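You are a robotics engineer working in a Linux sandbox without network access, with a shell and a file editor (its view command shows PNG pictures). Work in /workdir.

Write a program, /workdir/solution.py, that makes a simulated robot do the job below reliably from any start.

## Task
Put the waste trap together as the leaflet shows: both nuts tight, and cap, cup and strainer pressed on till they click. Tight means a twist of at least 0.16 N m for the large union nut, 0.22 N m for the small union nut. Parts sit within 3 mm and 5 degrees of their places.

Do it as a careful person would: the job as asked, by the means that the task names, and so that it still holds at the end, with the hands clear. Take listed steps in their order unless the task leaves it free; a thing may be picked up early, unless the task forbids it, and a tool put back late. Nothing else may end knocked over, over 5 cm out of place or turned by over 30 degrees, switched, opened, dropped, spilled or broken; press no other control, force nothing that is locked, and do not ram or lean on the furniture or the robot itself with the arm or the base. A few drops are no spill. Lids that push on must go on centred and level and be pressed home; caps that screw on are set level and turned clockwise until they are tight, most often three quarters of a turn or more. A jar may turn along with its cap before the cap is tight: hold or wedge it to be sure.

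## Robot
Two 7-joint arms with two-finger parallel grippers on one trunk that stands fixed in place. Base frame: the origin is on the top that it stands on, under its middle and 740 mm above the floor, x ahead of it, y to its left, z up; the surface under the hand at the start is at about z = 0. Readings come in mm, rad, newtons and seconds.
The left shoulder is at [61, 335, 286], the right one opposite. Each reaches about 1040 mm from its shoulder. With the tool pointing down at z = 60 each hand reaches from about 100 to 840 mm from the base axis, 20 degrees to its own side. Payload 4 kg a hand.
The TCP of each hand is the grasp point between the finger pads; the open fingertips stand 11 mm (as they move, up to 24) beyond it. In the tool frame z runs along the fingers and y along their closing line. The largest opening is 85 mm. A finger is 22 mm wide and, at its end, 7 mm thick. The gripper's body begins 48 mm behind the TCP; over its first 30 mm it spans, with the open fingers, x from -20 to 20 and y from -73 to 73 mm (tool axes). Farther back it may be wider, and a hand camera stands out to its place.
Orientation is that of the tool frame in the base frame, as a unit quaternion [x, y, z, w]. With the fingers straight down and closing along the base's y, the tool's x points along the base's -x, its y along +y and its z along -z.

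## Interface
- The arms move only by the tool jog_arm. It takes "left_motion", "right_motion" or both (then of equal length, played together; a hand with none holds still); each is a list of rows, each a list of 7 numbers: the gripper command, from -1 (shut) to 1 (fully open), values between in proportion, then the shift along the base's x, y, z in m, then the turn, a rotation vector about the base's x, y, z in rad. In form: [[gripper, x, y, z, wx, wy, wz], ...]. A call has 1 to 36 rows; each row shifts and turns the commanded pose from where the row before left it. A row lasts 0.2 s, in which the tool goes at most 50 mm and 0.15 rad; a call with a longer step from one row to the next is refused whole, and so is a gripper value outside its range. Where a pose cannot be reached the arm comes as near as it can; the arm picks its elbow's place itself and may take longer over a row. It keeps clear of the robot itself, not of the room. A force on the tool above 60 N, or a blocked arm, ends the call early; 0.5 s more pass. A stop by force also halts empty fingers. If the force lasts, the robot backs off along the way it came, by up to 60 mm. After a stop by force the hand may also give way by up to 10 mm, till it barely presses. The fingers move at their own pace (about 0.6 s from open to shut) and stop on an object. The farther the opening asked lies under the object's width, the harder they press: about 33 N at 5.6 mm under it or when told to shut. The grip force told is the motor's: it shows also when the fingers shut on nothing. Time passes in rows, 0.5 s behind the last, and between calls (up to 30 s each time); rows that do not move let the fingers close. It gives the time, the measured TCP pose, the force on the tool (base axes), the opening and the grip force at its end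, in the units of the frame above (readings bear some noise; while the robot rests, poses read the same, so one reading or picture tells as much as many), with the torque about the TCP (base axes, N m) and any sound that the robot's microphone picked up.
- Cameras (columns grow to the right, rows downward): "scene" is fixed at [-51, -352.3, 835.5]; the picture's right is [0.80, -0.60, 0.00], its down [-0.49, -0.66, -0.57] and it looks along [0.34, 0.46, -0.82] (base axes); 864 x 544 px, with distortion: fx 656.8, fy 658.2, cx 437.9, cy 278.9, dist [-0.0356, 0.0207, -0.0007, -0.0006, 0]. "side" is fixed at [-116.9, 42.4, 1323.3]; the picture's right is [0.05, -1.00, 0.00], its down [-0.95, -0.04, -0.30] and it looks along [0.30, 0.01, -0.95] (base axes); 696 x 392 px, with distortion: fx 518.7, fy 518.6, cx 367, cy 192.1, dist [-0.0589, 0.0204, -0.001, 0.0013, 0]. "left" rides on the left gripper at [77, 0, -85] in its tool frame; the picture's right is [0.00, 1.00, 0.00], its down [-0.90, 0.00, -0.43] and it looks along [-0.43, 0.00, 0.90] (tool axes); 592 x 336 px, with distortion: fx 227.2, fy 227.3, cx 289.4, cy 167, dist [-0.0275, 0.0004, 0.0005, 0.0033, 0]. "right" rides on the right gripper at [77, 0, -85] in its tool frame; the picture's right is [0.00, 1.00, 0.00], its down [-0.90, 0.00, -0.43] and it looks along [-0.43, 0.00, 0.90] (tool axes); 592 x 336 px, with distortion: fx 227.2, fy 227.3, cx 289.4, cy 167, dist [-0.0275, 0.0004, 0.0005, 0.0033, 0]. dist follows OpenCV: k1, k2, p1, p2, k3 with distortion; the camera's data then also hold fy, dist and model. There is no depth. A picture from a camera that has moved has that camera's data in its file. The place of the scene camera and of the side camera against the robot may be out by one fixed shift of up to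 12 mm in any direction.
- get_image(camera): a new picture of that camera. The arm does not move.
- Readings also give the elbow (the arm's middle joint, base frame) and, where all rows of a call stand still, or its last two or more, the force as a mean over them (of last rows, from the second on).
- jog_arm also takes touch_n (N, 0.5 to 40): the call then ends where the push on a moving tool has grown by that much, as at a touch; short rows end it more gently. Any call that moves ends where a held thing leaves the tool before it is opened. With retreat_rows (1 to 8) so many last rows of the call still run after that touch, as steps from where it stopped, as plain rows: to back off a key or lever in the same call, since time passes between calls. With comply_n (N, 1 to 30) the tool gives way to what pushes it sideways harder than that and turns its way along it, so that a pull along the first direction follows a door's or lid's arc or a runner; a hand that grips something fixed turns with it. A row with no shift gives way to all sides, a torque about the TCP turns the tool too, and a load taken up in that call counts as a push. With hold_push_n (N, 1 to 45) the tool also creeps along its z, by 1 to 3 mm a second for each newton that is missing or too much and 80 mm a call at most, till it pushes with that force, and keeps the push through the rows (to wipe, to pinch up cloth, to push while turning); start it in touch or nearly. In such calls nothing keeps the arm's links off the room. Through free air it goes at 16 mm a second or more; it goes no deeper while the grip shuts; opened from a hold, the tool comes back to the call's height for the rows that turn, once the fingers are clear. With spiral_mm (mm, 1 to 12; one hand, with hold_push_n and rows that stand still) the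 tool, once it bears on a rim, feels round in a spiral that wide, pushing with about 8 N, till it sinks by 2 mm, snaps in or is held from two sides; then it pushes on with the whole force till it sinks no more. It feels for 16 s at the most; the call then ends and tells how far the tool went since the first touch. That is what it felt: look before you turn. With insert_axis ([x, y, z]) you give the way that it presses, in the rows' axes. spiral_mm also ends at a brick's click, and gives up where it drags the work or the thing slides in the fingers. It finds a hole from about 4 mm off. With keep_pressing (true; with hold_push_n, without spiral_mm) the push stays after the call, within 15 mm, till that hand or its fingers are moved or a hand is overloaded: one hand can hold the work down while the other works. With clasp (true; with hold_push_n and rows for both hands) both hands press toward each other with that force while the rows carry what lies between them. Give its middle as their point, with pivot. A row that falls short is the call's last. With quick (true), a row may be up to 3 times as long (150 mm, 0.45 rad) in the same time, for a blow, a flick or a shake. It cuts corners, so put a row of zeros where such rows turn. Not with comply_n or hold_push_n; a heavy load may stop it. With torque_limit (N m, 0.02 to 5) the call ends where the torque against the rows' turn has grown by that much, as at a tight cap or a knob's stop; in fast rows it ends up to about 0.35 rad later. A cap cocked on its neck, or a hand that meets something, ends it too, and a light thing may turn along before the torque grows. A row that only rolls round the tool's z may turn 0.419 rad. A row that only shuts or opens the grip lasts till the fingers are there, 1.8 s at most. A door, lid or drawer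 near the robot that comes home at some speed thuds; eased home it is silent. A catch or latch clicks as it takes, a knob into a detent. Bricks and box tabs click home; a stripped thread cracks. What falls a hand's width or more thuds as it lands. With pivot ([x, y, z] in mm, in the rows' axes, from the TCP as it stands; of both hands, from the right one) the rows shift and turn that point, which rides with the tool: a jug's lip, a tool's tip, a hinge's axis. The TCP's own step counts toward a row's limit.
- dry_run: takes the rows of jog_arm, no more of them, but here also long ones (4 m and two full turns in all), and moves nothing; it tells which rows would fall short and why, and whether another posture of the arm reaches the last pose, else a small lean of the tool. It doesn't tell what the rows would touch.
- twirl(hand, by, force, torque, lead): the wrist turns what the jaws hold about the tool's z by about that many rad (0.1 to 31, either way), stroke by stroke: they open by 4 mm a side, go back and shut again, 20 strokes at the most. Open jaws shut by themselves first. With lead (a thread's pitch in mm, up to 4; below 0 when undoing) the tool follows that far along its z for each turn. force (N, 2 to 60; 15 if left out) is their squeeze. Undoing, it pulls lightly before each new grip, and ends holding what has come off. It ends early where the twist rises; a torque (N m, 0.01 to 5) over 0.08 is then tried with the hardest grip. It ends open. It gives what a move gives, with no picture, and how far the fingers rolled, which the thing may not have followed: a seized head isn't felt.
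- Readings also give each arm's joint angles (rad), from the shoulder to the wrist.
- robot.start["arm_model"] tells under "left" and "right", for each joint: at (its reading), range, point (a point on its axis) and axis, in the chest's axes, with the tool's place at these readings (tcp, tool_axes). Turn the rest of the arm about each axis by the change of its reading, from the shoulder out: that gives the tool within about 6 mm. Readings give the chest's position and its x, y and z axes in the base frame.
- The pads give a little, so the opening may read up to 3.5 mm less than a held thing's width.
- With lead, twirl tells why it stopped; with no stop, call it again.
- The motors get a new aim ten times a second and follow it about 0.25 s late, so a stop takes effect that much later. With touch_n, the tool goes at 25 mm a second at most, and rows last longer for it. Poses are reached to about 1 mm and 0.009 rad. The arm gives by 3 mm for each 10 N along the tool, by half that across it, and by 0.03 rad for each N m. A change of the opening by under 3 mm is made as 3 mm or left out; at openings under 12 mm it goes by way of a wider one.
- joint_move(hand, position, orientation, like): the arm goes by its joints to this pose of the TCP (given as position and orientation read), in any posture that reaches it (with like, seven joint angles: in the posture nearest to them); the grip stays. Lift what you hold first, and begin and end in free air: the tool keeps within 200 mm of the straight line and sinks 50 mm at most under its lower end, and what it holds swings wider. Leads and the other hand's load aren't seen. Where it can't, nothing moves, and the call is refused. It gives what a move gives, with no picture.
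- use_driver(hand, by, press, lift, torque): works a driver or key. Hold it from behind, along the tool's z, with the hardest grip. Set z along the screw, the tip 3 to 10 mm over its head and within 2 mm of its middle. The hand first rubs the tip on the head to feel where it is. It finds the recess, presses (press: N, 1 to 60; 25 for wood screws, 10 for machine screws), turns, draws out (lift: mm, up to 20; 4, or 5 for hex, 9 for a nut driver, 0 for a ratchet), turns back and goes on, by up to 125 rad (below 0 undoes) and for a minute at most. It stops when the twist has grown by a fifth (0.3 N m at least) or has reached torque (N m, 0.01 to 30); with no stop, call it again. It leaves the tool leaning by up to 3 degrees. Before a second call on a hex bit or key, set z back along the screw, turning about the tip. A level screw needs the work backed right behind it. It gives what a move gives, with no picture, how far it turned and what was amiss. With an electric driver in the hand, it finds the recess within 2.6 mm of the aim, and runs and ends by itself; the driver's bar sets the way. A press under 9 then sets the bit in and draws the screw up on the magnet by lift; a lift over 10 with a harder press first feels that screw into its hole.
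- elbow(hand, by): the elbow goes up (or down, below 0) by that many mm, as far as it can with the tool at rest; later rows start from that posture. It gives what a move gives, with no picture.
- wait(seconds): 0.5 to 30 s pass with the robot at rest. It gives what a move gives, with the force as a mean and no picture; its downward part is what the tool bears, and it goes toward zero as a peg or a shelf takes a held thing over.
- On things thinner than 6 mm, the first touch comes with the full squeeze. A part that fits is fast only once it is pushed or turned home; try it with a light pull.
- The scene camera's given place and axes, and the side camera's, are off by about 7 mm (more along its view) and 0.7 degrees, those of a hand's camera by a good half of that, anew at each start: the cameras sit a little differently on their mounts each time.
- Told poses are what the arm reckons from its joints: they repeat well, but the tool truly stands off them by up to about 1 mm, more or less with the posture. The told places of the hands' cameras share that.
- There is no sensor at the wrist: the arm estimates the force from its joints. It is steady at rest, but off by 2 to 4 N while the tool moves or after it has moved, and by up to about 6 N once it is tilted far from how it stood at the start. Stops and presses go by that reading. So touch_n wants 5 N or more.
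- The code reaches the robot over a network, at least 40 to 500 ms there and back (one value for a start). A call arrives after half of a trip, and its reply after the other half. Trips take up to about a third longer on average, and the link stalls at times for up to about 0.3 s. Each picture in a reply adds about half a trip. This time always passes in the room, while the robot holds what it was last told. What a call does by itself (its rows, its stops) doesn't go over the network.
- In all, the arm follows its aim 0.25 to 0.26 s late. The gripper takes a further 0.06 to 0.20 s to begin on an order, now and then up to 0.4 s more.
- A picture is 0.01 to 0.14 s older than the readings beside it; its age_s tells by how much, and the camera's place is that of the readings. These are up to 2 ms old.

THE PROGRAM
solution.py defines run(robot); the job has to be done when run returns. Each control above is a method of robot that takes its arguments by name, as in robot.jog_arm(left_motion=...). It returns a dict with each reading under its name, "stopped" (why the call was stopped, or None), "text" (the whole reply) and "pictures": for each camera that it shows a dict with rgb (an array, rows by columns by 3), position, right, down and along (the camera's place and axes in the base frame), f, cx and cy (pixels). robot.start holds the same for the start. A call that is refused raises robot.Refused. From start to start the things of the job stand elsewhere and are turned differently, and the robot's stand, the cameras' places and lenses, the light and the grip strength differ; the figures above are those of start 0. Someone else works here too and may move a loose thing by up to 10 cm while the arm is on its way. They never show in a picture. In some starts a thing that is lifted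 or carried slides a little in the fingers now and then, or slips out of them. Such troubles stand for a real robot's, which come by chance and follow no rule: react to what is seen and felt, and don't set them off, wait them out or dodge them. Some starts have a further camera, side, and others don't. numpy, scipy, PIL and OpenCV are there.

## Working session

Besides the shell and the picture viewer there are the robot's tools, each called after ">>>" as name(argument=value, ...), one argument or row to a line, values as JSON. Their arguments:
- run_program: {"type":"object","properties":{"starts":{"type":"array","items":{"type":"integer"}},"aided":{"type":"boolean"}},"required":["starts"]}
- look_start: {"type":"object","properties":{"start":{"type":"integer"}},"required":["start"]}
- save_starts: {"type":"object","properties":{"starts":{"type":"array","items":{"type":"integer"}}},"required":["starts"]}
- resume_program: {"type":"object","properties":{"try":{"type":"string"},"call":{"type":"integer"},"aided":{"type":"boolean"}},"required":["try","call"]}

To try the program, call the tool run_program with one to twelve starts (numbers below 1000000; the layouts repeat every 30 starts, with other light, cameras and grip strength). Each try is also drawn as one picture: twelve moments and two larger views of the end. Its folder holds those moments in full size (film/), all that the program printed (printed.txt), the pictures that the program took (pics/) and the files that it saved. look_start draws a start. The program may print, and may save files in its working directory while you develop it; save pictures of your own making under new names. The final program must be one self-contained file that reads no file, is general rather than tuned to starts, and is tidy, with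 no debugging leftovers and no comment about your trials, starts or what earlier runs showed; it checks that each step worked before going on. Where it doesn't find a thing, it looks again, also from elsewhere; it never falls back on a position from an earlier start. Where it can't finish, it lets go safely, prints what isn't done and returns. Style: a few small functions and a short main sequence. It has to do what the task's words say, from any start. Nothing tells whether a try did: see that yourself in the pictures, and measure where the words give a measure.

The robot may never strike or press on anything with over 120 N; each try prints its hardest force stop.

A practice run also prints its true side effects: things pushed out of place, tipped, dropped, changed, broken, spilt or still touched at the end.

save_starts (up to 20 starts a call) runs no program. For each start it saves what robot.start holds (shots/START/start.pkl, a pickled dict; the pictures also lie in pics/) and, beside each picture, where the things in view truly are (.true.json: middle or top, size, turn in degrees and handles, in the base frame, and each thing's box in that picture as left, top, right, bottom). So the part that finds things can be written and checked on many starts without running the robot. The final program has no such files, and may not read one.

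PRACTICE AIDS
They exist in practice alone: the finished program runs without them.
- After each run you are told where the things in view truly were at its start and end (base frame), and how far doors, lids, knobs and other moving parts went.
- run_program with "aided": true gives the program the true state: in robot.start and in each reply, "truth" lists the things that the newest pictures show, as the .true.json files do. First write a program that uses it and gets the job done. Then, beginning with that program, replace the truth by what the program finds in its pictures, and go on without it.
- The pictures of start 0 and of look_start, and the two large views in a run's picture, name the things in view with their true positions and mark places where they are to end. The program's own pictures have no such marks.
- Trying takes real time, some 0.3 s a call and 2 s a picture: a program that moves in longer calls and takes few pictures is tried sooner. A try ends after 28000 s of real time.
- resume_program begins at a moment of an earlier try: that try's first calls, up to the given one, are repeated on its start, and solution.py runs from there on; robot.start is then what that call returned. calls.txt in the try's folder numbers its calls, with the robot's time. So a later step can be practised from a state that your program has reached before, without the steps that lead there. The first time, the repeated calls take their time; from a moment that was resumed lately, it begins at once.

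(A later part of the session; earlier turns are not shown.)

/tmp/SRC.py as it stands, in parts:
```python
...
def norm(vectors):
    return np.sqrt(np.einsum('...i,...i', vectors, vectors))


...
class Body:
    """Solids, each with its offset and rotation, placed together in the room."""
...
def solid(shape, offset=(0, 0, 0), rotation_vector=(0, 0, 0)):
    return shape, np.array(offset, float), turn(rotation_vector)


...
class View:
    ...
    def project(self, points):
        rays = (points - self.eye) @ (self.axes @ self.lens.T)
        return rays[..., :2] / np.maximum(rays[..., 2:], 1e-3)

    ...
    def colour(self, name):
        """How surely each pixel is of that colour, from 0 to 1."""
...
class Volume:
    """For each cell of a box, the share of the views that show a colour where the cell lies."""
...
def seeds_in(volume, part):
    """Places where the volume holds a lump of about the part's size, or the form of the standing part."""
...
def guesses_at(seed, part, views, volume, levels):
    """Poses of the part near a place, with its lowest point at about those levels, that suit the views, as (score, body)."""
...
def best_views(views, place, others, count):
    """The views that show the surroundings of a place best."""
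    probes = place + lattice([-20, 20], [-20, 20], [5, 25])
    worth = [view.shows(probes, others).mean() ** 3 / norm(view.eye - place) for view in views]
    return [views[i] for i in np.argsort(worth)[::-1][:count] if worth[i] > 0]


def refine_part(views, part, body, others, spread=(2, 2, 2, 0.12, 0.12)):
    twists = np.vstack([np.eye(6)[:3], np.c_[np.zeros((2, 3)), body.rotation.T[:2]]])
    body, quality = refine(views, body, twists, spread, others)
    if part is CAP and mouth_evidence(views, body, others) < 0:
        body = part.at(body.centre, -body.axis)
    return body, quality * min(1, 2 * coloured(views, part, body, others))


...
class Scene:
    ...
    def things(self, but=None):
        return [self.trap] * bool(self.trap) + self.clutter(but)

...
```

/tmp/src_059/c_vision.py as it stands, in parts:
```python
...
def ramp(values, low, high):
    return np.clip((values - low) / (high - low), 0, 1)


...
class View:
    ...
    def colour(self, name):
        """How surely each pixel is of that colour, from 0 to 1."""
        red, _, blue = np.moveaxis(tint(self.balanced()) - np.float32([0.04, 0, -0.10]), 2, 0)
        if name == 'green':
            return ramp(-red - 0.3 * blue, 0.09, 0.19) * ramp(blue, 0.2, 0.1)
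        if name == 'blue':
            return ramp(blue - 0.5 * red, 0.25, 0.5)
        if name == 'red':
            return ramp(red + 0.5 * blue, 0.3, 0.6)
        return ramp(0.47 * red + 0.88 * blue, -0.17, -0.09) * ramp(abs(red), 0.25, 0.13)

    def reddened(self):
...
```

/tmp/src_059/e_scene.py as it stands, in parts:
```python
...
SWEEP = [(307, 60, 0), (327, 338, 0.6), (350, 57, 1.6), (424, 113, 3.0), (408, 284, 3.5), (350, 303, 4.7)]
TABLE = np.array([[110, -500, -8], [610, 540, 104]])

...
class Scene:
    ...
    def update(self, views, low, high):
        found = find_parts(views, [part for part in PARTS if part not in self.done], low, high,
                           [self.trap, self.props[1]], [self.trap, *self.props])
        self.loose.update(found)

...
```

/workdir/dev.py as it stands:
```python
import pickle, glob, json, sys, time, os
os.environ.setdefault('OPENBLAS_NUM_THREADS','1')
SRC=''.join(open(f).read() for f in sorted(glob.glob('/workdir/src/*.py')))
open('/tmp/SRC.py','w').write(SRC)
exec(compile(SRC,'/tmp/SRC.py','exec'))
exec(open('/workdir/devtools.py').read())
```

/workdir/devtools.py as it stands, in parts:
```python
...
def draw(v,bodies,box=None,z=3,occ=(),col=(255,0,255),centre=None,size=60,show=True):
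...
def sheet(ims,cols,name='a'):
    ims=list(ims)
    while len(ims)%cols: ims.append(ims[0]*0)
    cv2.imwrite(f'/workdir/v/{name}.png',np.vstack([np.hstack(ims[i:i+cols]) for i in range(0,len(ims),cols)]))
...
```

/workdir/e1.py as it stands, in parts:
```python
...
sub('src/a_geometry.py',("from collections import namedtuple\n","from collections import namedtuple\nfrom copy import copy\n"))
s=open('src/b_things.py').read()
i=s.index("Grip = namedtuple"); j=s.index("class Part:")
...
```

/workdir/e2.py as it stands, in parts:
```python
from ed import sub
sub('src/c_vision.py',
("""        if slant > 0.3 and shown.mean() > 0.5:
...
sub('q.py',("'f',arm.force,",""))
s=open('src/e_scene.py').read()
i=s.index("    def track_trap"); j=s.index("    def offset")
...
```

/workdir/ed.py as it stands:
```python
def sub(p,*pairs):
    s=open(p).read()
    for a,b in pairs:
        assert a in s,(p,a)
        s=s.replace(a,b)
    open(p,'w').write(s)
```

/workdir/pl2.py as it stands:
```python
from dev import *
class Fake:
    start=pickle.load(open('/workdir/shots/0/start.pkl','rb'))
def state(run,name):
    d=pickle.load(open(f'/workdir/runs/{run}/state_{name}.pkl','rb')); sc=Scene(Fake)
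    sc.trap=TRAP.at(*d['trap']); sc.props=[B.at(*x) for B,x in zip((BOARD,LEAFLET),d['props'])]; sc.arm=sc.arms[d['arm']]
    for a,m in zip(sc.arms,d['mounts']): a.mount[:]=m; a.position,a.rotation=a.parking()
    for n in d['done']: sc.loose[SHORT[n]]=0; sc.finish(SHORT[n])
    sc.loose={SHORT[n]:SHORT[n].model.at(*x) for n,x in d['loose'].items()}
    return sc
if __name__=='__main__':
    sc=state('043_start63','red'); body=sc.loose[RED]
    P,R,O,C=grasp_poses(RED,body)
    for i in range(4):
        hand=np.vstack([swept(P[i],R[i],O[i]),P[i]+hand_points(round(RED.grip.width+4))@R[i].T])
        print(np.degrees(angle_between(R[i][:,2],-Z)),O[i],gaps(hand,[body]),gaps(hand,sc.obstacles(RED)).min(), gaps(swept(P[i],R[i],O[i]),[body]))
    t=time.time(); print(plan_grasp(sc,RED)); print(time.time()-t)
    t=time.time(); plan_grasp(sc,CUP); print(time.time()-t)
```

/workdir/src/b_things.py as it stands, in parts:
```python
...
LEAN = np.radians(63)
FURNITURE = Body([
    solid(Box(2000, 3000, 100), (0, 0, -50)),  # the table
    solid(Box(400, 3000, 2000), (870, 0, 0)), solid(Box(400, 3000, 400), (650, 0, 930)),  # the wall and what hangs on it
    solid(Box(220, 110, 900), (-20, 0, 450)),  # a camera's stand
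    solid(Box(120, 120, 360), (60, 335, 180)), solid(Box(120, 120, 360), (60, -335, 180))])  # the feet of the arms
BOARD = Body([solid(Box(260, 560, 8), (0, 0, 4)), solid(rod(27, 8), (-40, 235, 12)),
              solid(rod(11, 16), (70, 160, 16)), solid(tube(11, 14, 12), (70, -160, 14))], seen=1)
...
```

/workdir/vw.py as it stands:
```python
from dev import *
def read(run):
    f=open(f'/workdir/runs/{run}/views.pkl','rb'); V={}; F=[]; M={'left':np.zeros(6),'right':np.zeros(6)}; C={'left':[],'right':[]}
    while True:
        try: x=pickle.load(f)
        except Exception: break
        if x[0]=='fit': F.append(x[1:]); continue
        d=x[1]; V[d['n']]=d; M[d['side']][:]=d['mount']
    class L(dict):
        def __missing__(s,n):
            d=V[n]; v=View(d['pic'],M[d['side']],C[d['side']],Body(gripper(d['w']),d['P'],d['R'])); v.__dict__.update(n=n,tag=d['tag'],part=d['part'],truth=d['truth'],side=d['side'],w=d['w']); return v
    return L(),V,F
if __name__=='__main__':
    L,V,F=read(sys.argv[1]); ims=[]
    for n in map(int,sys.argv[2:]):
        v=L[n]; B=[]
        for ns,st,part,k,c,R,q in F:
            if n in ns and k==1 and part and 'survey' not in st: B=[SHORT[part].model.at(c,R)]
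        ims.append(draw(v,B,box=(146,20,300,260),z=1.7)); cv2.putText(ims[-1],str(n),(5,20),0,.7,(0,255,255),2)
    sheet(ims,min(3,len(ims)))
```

```bash
cd /workdir; ./lgp 059_start273 snut 900 200 | grep -v -E '^ *[0-9.]+ (refine)' | head -90
```

```text
 482.5 > install snut [call 188]
 482.5 < offset (235.88, -92.44, 0.35)
 482.5 < engaged False
 482.5 > advance snut True [call 188]
 482.5 > pick_up snut [call 188]
 482.5 < plan_grasp G(left [ 155.9 -120.5 38.8] slant 5 open 58 span 41.6 h 19 cost 5.0 [-1.42 0.72 1.8 0.15 0.62 -1.55])
 490.0 . r [ 329.9 -609.7 310.2] f [-0.3 0.1 1.1] mz -0.18 w 85.2 0.0 
 496.4 . l [188.7 -68.3 90.2] f [-1.3 0.6 -0.6] mz -0.11 w 85.2 0.1 
 496.4 view 58 ([103.0, -37.0, 14.0], 0) T[267. , 114.2, 0. ] 179.0
 500.7 . l [ 194.2 -120.3 90.8] f [-1.5 2.8 -1.8] mz 0.01 w 85.2 0.1 
 500.7 view 59 ([103.0, -37.0, 14.0], 0) T[267. , 114.2, 0. ] 179.0
 500.7 > confirm snut [call 193]
 500.7 < agreement 0.11
 500.7 ! confirm it does not lie as it was seen
 500.7 ! pick_up it does not lie as it was seen
 500.7 ! advance it does not lie as it was seen
 500.7 > recover snut [call 193]
 502.3 . l [ 194.2 -120.3 90.9] f [-1.5 2.9 -1.8] mz 0.01 w 85.2 0.2 
 504.3 . l [ 194.2 -121.2 120.7] f [-1.2 2.8 -3.4] mz -0.08 w 85.2 0.0 
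 504.3 > search [ 158.9 -120.5 20.1] [call 195]
 506.0 . l [ 158.9 -120.3 189.9] f [ 0.4 1. -0.5] mz -0.02 w 85.2 0.1 
 506.0 view 60 ([103.0, -37.0, 14.0], 0) T[267. , 114.2, 0. ] 179.0
 510.2 . l [ 141.9 -150.1 189.8] f [-0.6 2. -2. ] mz 0.09 w 85.2 0.0 
 510.2 view 61 ([103.0, -37.0, 14.0], 0) T[267. , 114.2, 0. ] 179.0
 512.3 . l [210.5 -90.9 190.3] f [-3.2 -0.3 -1.3] mz 0.04 w 85.2 0.0 
 512.3 view 62 ([103.0, -37.0, 14.0], 0) T[267. , 114.2, 0. ] 179.0
 518.3 . l [256.3 -63.6 152.3] f [-1.3 1.4 0.4] mz 0.03 w 85.2 0.0 
 518.3 view 63 ([103.0, -37.0, 14.0], 0) T[267. , 114.2, 0. ] 179.0
 522.1 . l [ 176.8 -151.6 190.2] f [-1.2 2.2 -1.1] mz -0.01 w 85.2 0.0 
 522.1 view 64 ([103.0, -37.0, 14.0], 0) T[267. , 114.2, 0. ] 179.0
 524.8 . l [ 255.9 -176.1 152.3] f [-2.6 0.8 -1. ] mz -0.08 w 85.2 0.1 
 524.8 view 65 ([103.0, -37.0, 14.0], 0) T[267. , 114.2, 0. ] 179.0
 524.8 > track_trap [call 207]
 524.8 < find_parts {cap:<[ 237.6 -137.4 17. ] t0.0>}
 524.8 > survey [-30.7 24.7 54. ] [call 207]
 539.2 . l [ 255.6 -176. 271.8] f [-1.3 0.1 -2.8] mz -0.18 w 85.2 0.0 ['left hand out of reach, approached as far as the arm can: row 4 (row 4: joint 6 at its end (1 is at the shoulder); short by 13.0
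 539.2 ! survey the left arm fell short of its goal
 539.2 ! recover the left arm fell short of its goal
 539.2 > recover snut [call 208]
 540.0 . l [ 255.6 -176.1 271.5] f [-1.3 0.2 -2.9] mz -0.17 w 85.2 0.2 
 542.0 . l [ 262.8 -176.7 288.4] f [-2. 1.3 -2. ] mz -0.33 w 85.2 0.0 
 542.0 > inspect snut [call 210]
 546.0 . l [134.8 166.7 172.3] f [-1.8 1.5 -0.2] mz -0.03 w 85.2 0.1 
 546.0 view 66 ([103.0, -37.0, 14.0], 0) T[267. , 114.2, 0. ] 179.0
 549.9 . l [197.8 131.6 172.1] f [-2.1 1.6 0. ] mz -0.11 w 85.2 0.1 
 549.9 view 67 ([103.0, -37.0, 14.0], 0) T[267. , 114.2, 0. ] 179.0
 554.2 . l [167.5 114.4 172.3] f [-0.5 0.5 -1.7] mz -0.03 w 85.2 0.1 
 554.2 view 68 ([103.0, -37.0, 14.0], 0) T[267. , 114.2, 0. ] 179.0
 554.2 > track_trap [call 216]
 554.2 > survey [ -3.8 -13.5 53. ] [call 216]
 559.3 . l [302.9 46.4 286.4] f [-2.5 1.1 -0.1] mz 0.14 w 85.2 0.0 
 559.3 view 69 ([103.0, -37.0, 14.0], 0) T[267. , 114.2, 0. ] 179.0
 562.1 . l [323.2 325.4 285.8] f [-1.6 0.2 -2. ] mz -0.16 w 85.2 0.2 
 562.1 view 70 ([103.0, -37.0, 14.0], 0) T[267. , 114.2, 0. ] 179.0
 565.2 . l [345.8 42.3 287. ] f [-2.8 2. -2.2] mz -0.04 w 85.2 0.1 
 565.2 view 71 ([103.0, -37.0, 14.0], 0) T[267. , 114.2, 0. ] 179.0
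 568.6 . l [420.9 100.5 285.8] f [-3.3 0.1 -1.5] mz -0.11 w 85.2 0.2 
 568.6 view 72 ([103.0, -37.0, 14.0], 0) T[267. , 114.2, 0. ] 179.0
 570.8 . l [403.9 270.5 285.6] f [-1.2 -1. -3.1] mz -0.1 w 85.2 0.0 
 570.8 view 73 ([103.0, -37.0, 14.0], 0) T[267. , 114.2, 0. ] 179.0
 573.9 . l [346.8 288.5 286. ] f [-0.4 1. -0.7] mz -0.1 w 85.2 0.0 
 573.9 view 74 ([103.0, -37.0, 14.0], 0) T[267. , 114.2, 0. ] 179.0
 579.0 . l [328.8 610.7 310.3] f [-1.9 1. -2.1] mz -0.07 w 85.2 0.0 
 581.4 . l [330. 610.9 310.3] f [-3.7 1.4 -3.2] mz 0.02 w 85.2 0.0 
 585.9 . r [304.1 -46.3 285.7] f [-1. 0.5 0.1] mz 0.07 w 85.2 0.1 
 585.9 view 75 ([103.0, -37.0, 14.0], 0) T[267. , 114.2, 0. ] 179.0
 588.7 . r [ 322.8 -324.5 286.1] f [-0.8 0.4 0.7] mz 0.19 w 85.2 0.0 
 588.7 view 76 ([103.0, -37.0, 14.0], 0) T[267. , 114.2, 0. ] 179.0
 591.8 . r [346.6 -43.3 286.4] f [-0.5 1.1 0.7] mz 0.02 w 85.2 0.0 
 591.8 view 77 ([103.0, -37.0, 14.0], 0) T[267. , 114.2, 0. ] 179.0
 595.0 . r [420.5 -99.7 285.9] f [-0.8 0.7 0.5] mz 0.14 w 85.2 0.0 
 595.0 view 78 ([103.0, -37.0, 14.0], 0) T[267. , 114.2, 0. ] 179.0
 597.3 . r [ 403.7 -270.6 286.2] f [-1.6 0.3 -0.1] mz -0.02 w 85.2 0.1 
 597.3 view 79 ([103.0, -37.0, 14.0], 0) T[267. , 114.2, 0. ] 179.0
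 600.3 . r [ 346.8 -289.4 286.4] f [-0.8 0. 1.1] mz -0.05 w 85.2 0.0 
 600.3 view 80 ([103.0, -37.0, 14.0], 0) T[267. , 114.2, 0. ] 179.0
 600.3 > track_trap [call 242]
 600.3 < find_parts {strainer:<[ 393.7 -219.5 19. ] t0.0>, cap:<[ 237.3 -136.6 17. ] t0.0>, gasket:<[255.7 314.1 16.4] t7.3>, cup:<[405.2 318.6 32. ] t0.0>}
 600.3 > recover snut [call 242]
 616.6 . r [ 346.8 -289.3 286.4] f [-0.8 0. 1.1] mz -0.05 w 85.2 0.2 
 618.5 . r [ 346.8 -288.8 316.5] f [ 0. 1.2 -0.8] mz -0.14 w 85.2 0.1 
 618.5 > inspect snut [call 244]
 622.7 . r [167.1 113.7 172.1] f [-0.3 0.3 0. ] mz 0.05 w 85.2 0.0 
 622.7 view 81 ([103.0, -37.0, 14.0], 0) T[267. , 114.2, 0. ] 179.0
 627.0 . r [167. 113.6 172.4] f [-0.8 0.4 -0.7] mz 0.12 w 85.2 0.1 
 627.0 view 82 ([103.0, -37.0, 14.0], 0) T[267. , 114.2, 0. ] 179.0
 629.9 . r [227. 114.9 172.5] f [ 0.1 2.6 -0.3] mz 0.03 w 85.2 0.0 
 629.9 view 83 ([103.0, -37.0, 14.0], 0) T[267. , 114.2, 0. ] 179.0
 629.9 > track_trap [call 250]
 629.9 > survey [-22.6 -8.9 6.9] [call 250]
```

```bash
cd /workdir; cat > t41.py <<'E'
from vw import *
from PIL import Image
L,V,F=read('059_start292'); ims=[]
for n in range(93,105): L[n]
for n in (94,97,98):
    v=L[n]; c=(np.dstack([v.colour('neutral'),v.colour('green'),v.colour('neutral')])*255).astype(np.uint8); u=v.project(np.array([231,418,3.])); c=np.ascontiguousarray(c); cv2.circle(c,(int(u[0]),int(u[1])),35,(255,255,0),1); ims.append(np.hstack([v.rgb,c]))
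Image.fromarray(np.vstack(ims)).save('v/b.png')
L,V,F=read('059_start273'); ims=[]
for n in (58,60,63,65,69,71):
    v=L[n]; ims.append(draw(v,[Body(FURNITURE.solids[3:])],z=1.2,show=False))
sheet(ims,2)
E
python t41.py
```

```text
(no output)
```

View /workdir/v/b.png

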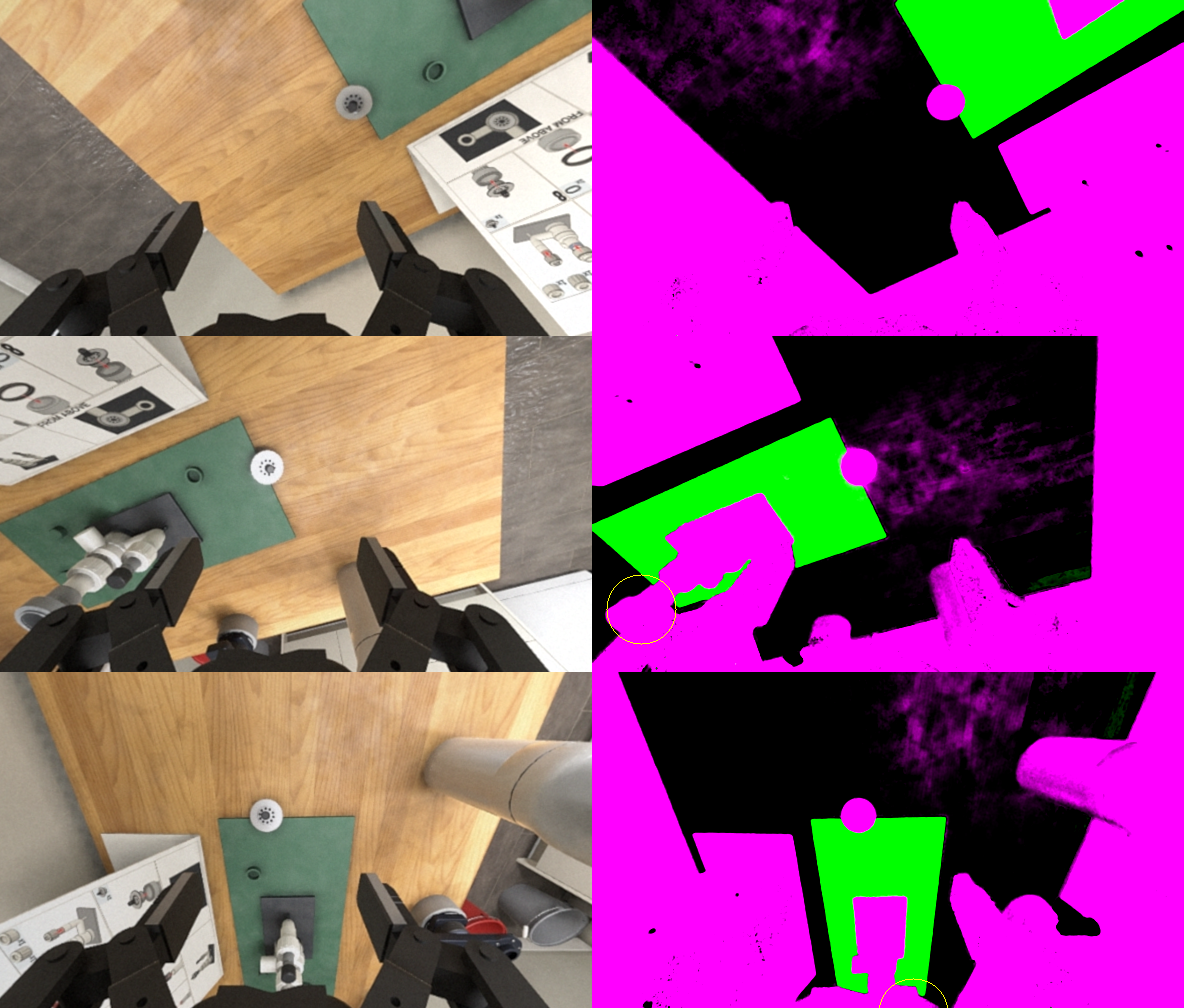

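View /workdir/v/a.png

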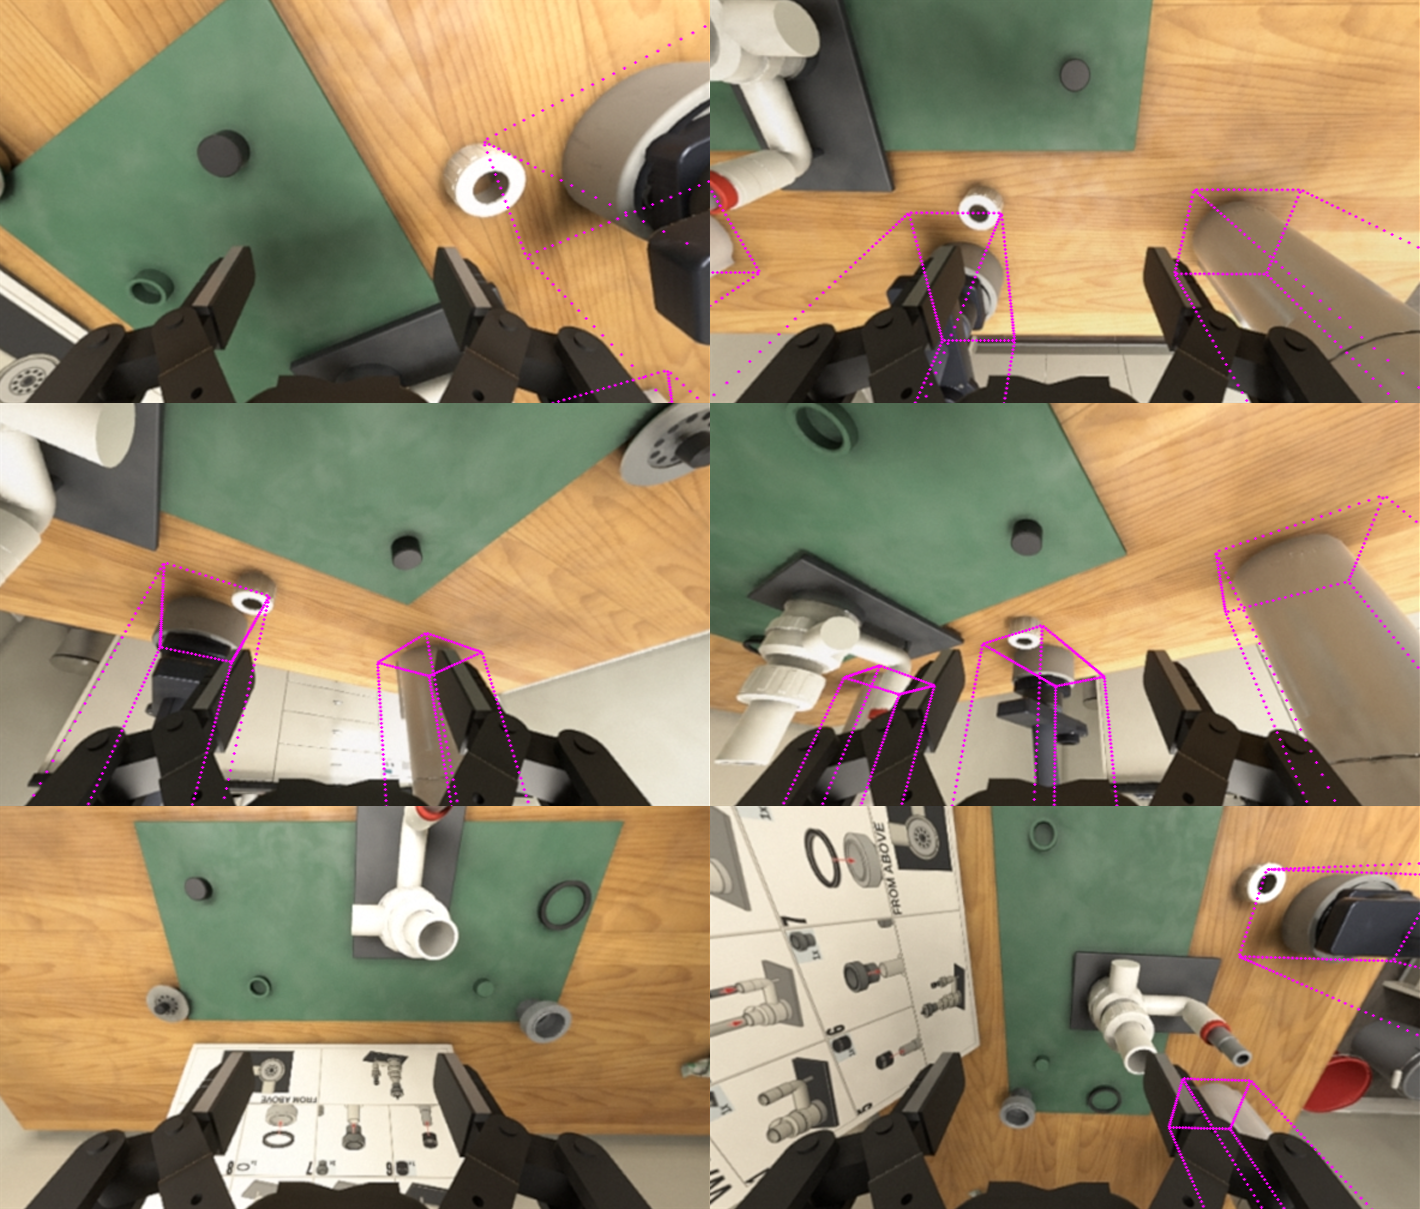

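```bash
cd /workdir; cat > t41.py <<'E'
from vw import *
from PIL import Image
L,V,F=read('059_start292'); ims=[]
for n in range(93,105): L[n]
for n in (100,103,104):
    v=L[n]; c=(np.dstack([v.colour('neutral'),v.colour('green'),v.colour('neutral')])*255).astype(np.uint8); u=v.project(np.array([231,418,3.])); c=np.ascontiguousarray(c); cv2.circle(c,(int(u[0]),int(u[1])),35,(255,255,0),1); ims.append(np.hstack([v.rgb,c]))
Image.fromarray(np.vstack(ims)).save('v/b.png')
E
python t41.py; python - <<'E'
from PIL import Image
a=Image.open('/workdir/runs/059_start273/pics/000_scene.png'); import glob; print(glob.glob('/workdir/runs/059_start273/pics/000*'), glob.glob('/workdir/runs/059_start273/film/*'))
E
```

```text
['/workdir/runs/059_start273/pics/000_scene.png', '/workdir/runs/059_start273/pics/000_left.json', '/workdir/runs/059_start273/pics/000_left.png', '/workdir/runs/059_start273/pics/000_scene.json', '/workdir/runs/059_start273/pics/000_right.png', '/workdir/runs/059_start273/pics/000_side.json', '/workdir/runs/059_start273/pics/000_right.json', '/workdir/runs/059_start273/pics/000_side.png'] ['/workdir/runs/059_start273/film/02_70s.png', '/workdir/runs/059_start273/film/06_368s.png', '/workdir/runs/059_start273/film/08_726s.png', '/workdir/runs/059_start273/film/00_0s.png', '/workdir/runs/059_start273/film/09_1029s.png', '/workdir/runs/059_start273/film/03_162s.png', '/workdir/runs/059_start273/film/10_1203s.png', '/workdir/runs/059_start273/film/04_205s.png', '/workdir/runs/059_start273/film/11_1362s.png', '/workdir/runs/059_start273/film/07_586s.png', '/workdir/runs/059_start273/film/05_291s.png', '/workdir/runs/059_start273/film/01_43s.png']
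```

View /workdir/v/b.png

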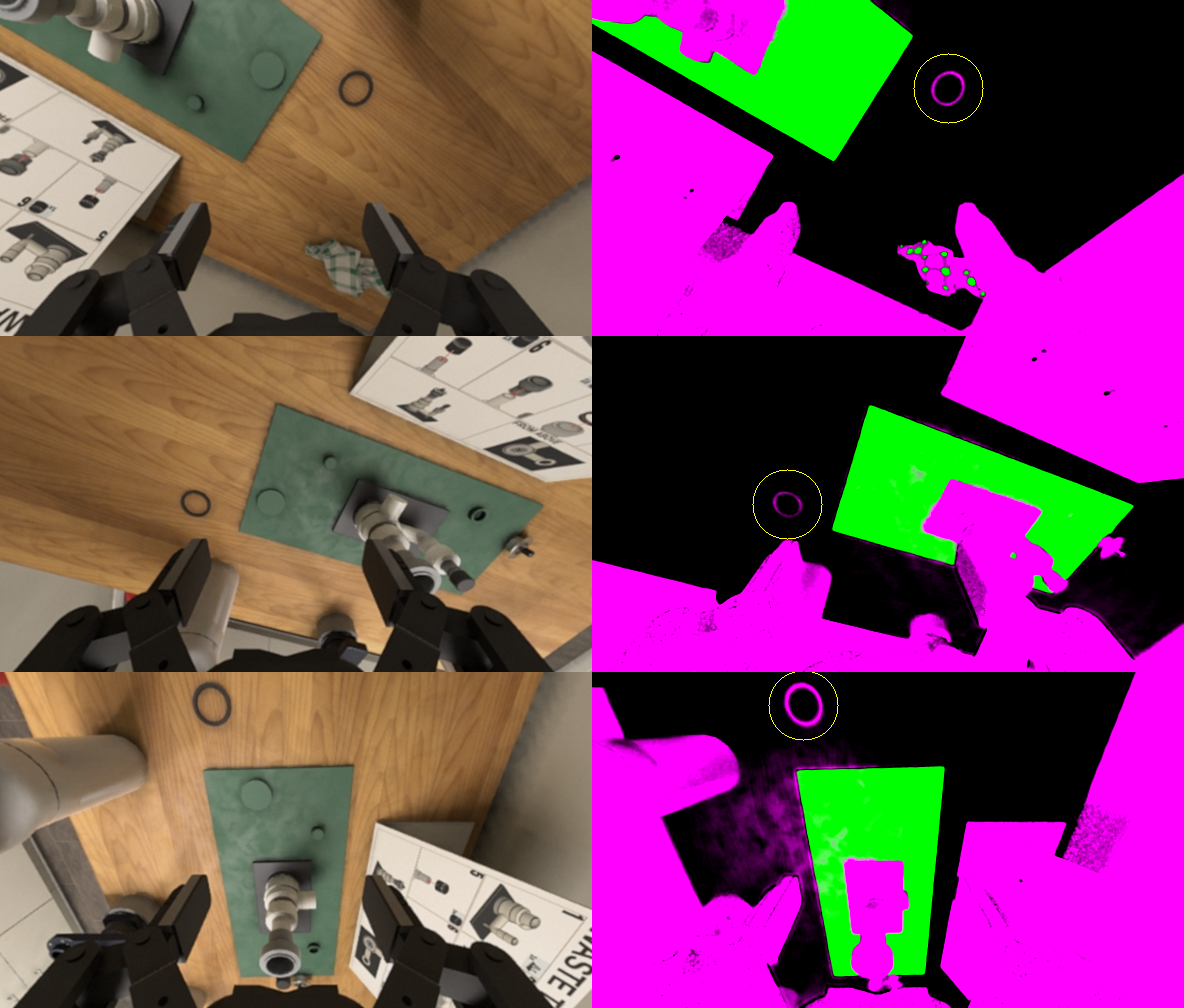

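View /workdir/runs/059_start273/film.png

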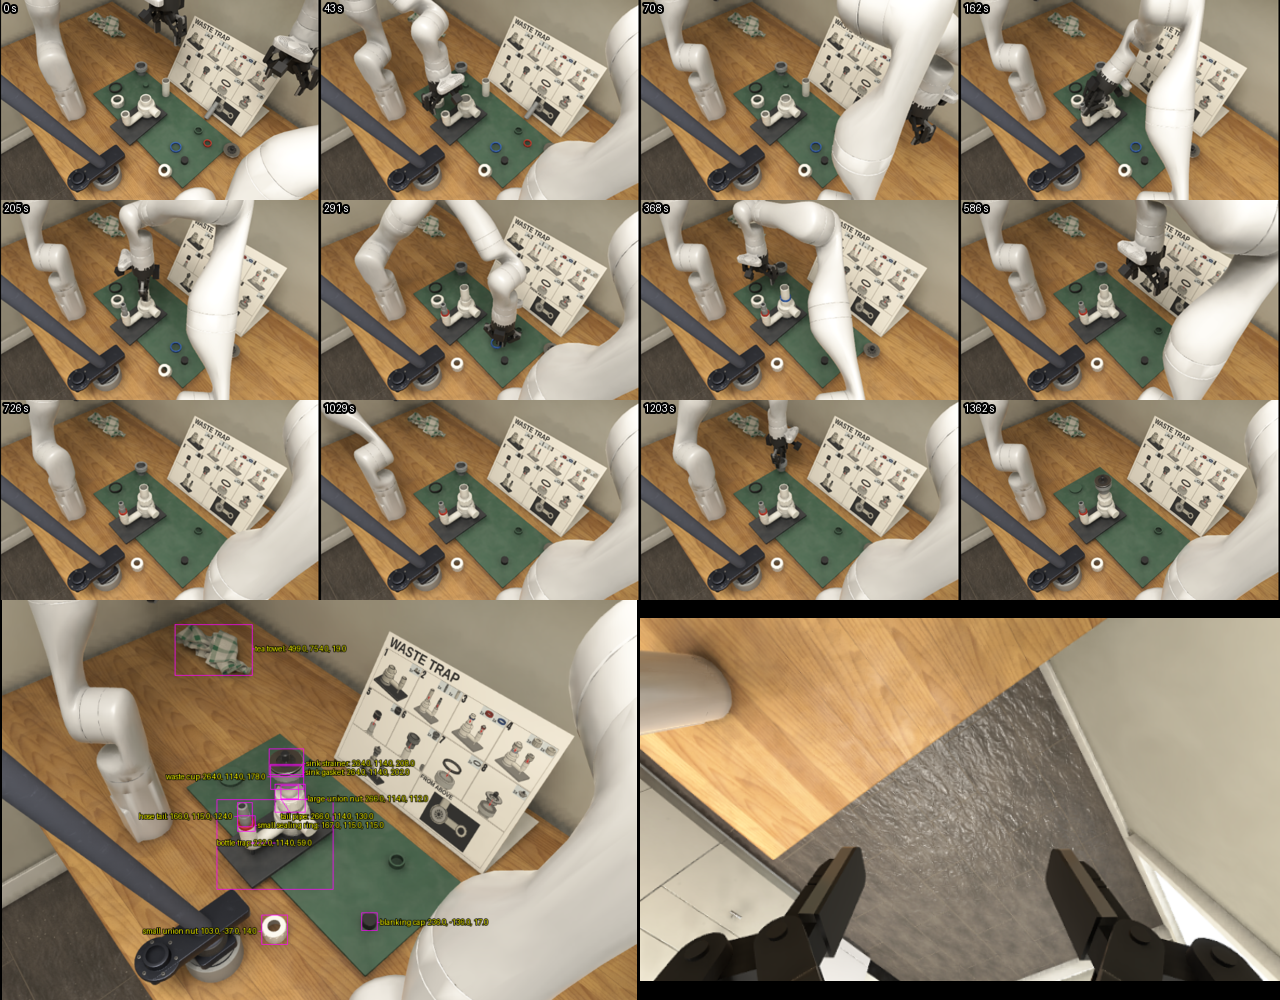

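```bash
cd /workdir; cat > t42.py <<'E'
from vw import *
L,V,F=read('059_start273'); ims=[]
ST=Body([solid(rod(52,50),(0,0,25)),solid(Box(180,60,24),(-25,0,100)),solid(rod(19,900),(0,0,500)),solid(rod(47,300),(61,335,150)),solid(rod(47,300),(61,-335,150))])
for n in (58,59,60,61,63,65,71,77):
    v=L[n]; ims.append(draw(v,[ST],z=1.3,show=False)); ims[-1]=cv2.convertScaleAbs(ims[-1],alpha=1.2,beta=10)
sheet(ims,2)
E
python t42.py
cat > t43.py <<'E'
from vw import *
from pl2 import state
run='059_start292'; L,V,F=read(run); sc=state(run,'gasket'); c=np.array([231,418,3.])
for n in range(20): L[n]
ns=[n for n in V if V[n]['tag'][-1:]==['survey'] and n>90]
for k in range(3):
    views=[L[n] for n in ns[12*k:12*k+12]]
    vol=Volume(views,'neutral',*TABLE,2.5,[sc.trap,sc.props[1]])
    P=c+25.7*CIRCLE; I=np.rint((P-vol.low)/2.5).astype(int)
    print(vol.share[tuple(I.T)].round(2))
    S=seeds_in(vol,GASKET); print(len(S),min(norm(s-c[:2]) for s in S))
    near=best_views(views,c,sc.things(),6)
    for s,g in guesses_at(c[:2],GASKET,near[:4],vol,[*LEVELS,8]):
        b,q=refine_part(near,GASKET,g,sc.things(GASKET)); print(round(s,2),round(q,2),b.centre)
E
python t43.py
```

```text
[0.42 0.47 0.41 0.49 0.5  0.46 0.41 0.56 0.62 0.5  0.58 0.58 0.61 0.5  0.4  0.48 0.36 0.45 0.51 0.44 0.41 0.47 0.52 0.46]
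2 370.0337822415678
0.86 0.57 [231.9  418.76   0.79]
0.84 0.58 [231.9  418.75   0.82]
0.85 0.57 [231.89 418.75   0.78]
[0.66 0.62 0.56 0.68 0.71 0.67 0.68 0.74 0.72 0.61 0.62 0.59 0.61 0.58 0.49 0.57 0.56 0.66 0.7  0.71 0.72 0.76 0.73 0.63]
3 340.6482790210454
0.9 0.67 [232.17 418.38   1.42]
0.9 0.67 [232.17 418.38   1.4 ]
0.9 0.67 [232.17 418.39   1.4 ]
[0.6  0.48 0.48 0.59 0.65 0.62 0.59 0.71 0.71 0.71 0.72 0.61 0.67 0.6  0.5  0.61 0.55 0.63 0.68 0.71 0.69 0.67 0.62 0.49]
2 321.43817445972405
0.9 0.67 [232.35 418.4    1.47]
0.9 0.67 [232.34 418.4    1.44]
0.89 0.67 [232.35 418.4    1.47]
```

View /workdir/v/a.png

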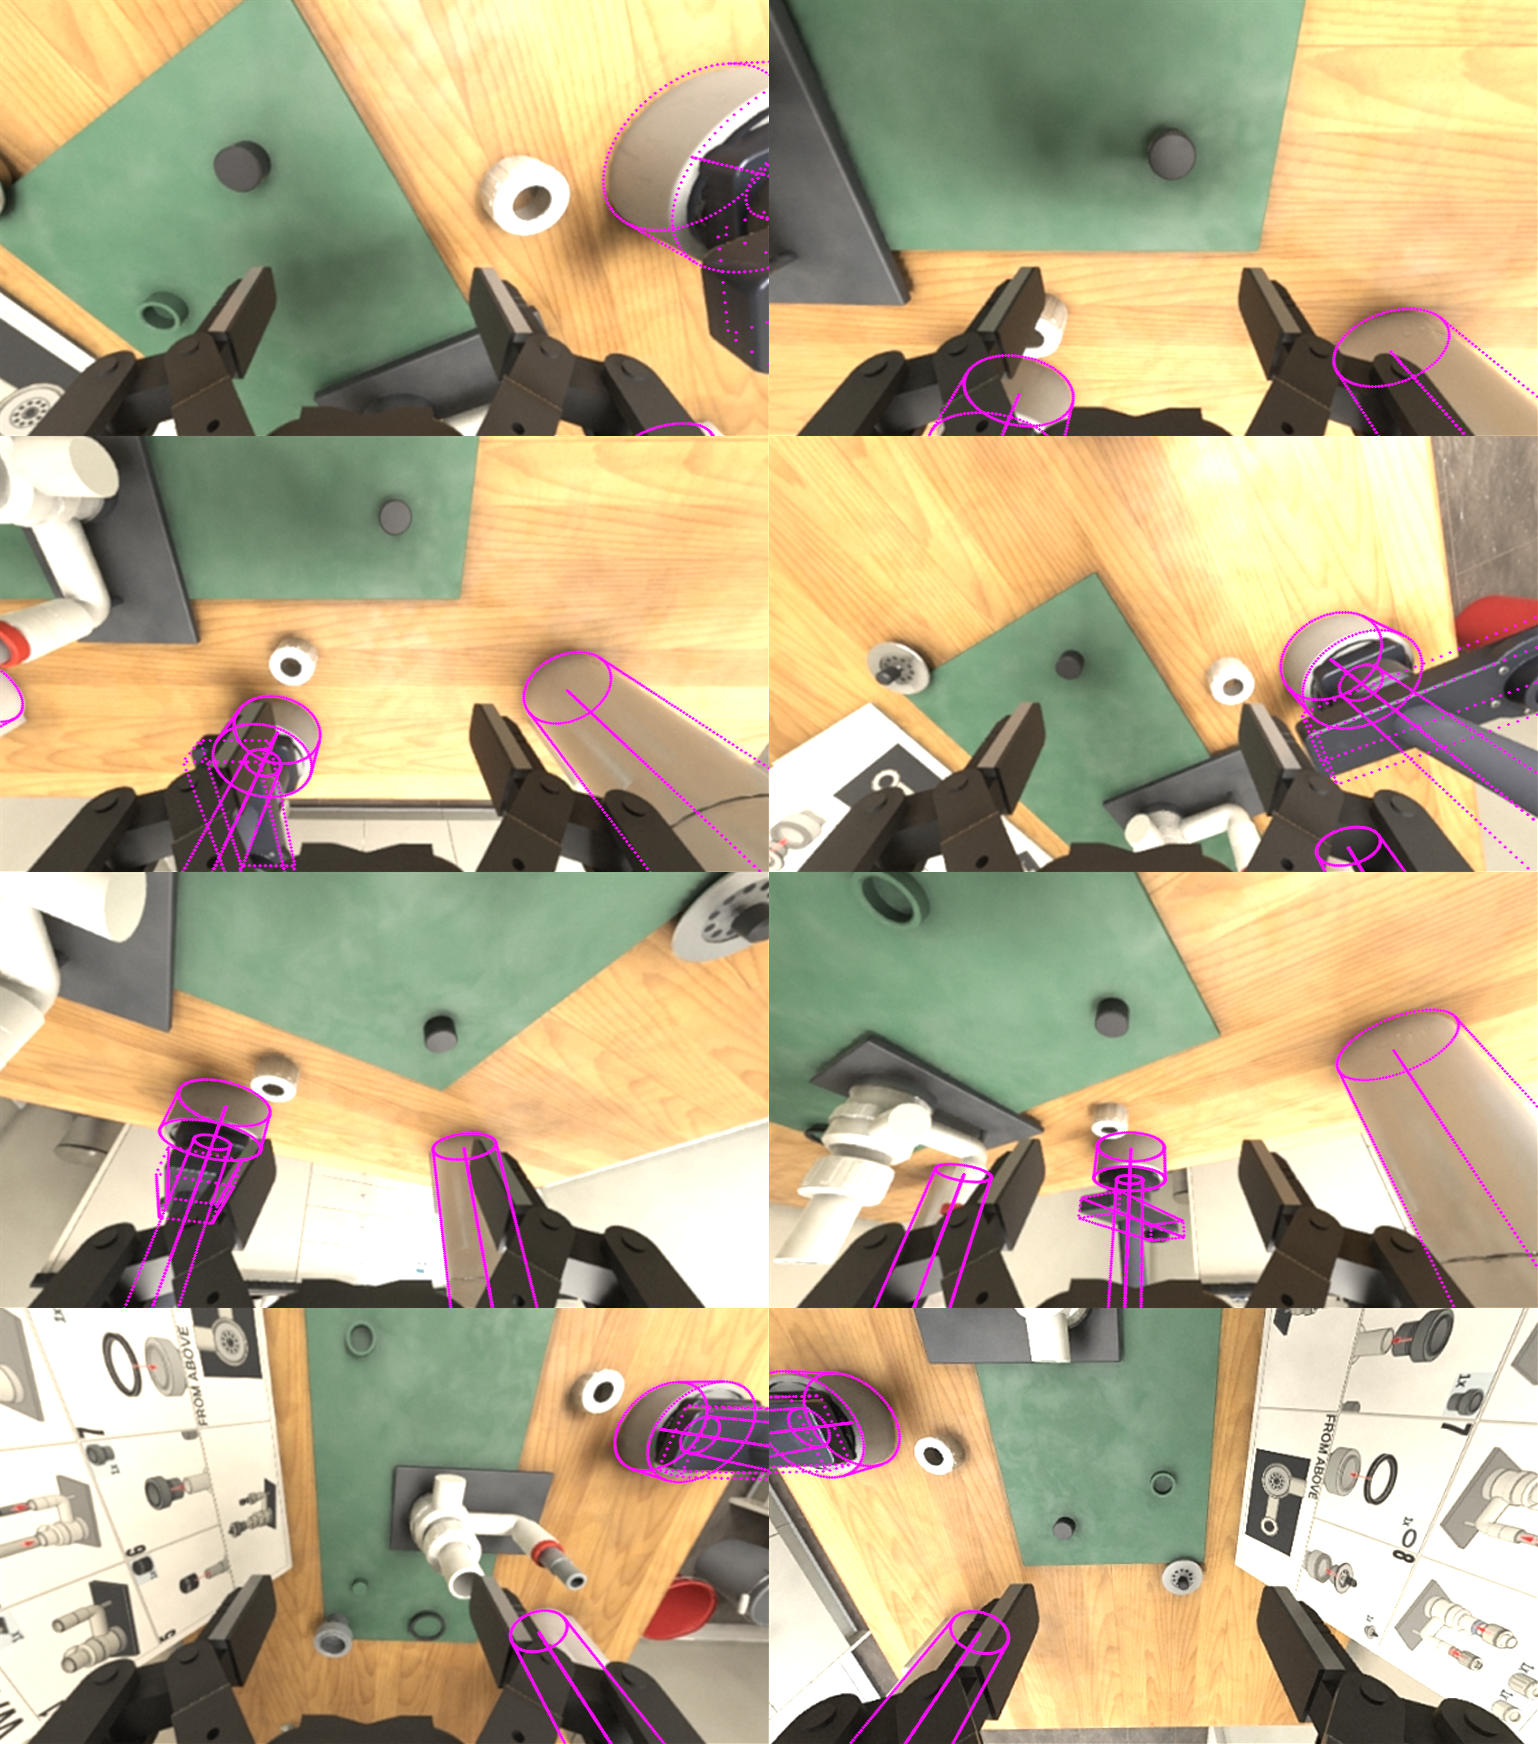

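```bash
cd /workdir; python - <<'E'
from ed import sub
sub('src/b_things.py',
('''FURNITURE = Body([
    solid(Box(2000, 3000, 100), (0, 0, -50)),  # the table
    solid(Box(400, 3000, 2000), (870, 0, 0)), solid(Box(400, 3000, 400), (650, 0, 930)),  # the wall and what hangs on it
    solid(Box(220, 110, 900), (-20, 0, 450)),  # a camera's stand
    solid(Box(120, 120, 360), (60, 335, 180)), solid(Box(120, 120, 360), (60, -335, 180))])  # the feet of the arms
''','''ROBOT = Body([
    solid(rod(57, 90), (0, 0, 45)), solid(Box(200, 70, 40), (-25, 0, 102)), solid(Box(110, 76, 900), (-25, 0, 450)),  # the trunk
    solid(rod(58, 360), (60, 335, 180)), solid(rod(58, 360), (60, -335, 180))])  # the feet of the arms
FURNITURE = Body([
    *ROBOT.solids, solid(Box(2000, 3000, 100), (0, 0, -50)),  # the table
    solid(Box(400, 3000, 2000), (870, 0, 0)), solid(Box(400, 3000, 400), (650, 0, 930))])  # the wall and what hangs on it
'''))
sub('src/e_scene.py',
('TABLE = np.array([[110, -500, -8], [610, 540, 104]])','TABLE = np.array([[10, -600, -8], [660, 620, 104]])'),
('[self.trap, self.props[1]], [self.trap, *self.props])','[ROBOT, self.trap, self.props[1]], [self.trap, *self.props])'))
sub('src/c_vision.py',
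('''        return ramp(0.47 * red + 0.88 * blue, -0.17, -0.09) * ramp(abs(red), 0.25, 0.13)
''','''        black_lines = cv2.morphologyEx(np.log(self.smooth[..., 1] + 8), cv2.MORPH_BLACKHAT, np.ones((9, 9)))  # blur tints them
        return np.maximum(ramp(0.47 * red + 0.88 * blue, -0.17, -0.09) * ramp(abs(red), 0.25, 0.13), ramp(black_lines, 0.2, 0.45))
'''))
E
python t43.py; python t41.py
```

```text
[0.97 0.93 0.84 0.94 0.96 0.92 0.83 0.94 0.95 0.94 0.94 0.91 0.96 0.9  0.85 0.97 0.94 0.92 0.97 0.96 0.97 0.97 0.96 0.94]
4 1.5811388300841898
1.11 0.66 [231.89 418.75   0.78]
1.06 0.66 [231.9  418.76   0.82]
1.1 0.66 [231.89 418.76   0.78]
[0.96 0.91 0.82 0.94 0.96 0.95 0.92 0.95 0.95 0.96 0.94 0.91 0.92 0.86 0.87 0.96 0.94 0.96 0.95 0.95 0.95 0.95 0.93 0.89]
6 1.5811388300841898
1.1 0.67 [232.16 418.4    1.41]
1.1 0.67 [232.17 418.38   1.42]
1.09 0.67 [232.17 418.38   1.4 ]
[0.96 0.88 0.8  0.95 0.96 0.95 0.94 0.95 0.95 0.95 0.95 0.84 0.91 0.86 0.84 0.95 0.93 0.94 0.95 0.95 0.96 0.96 0.94 0.89]
4 1.5811388300841898
1.1 0.67 [232.35 418.39   1.47]
1.11 0.67 [232.34 418.4    1.45]
1.1 0.67 [232.34 418.4    1.46]
```

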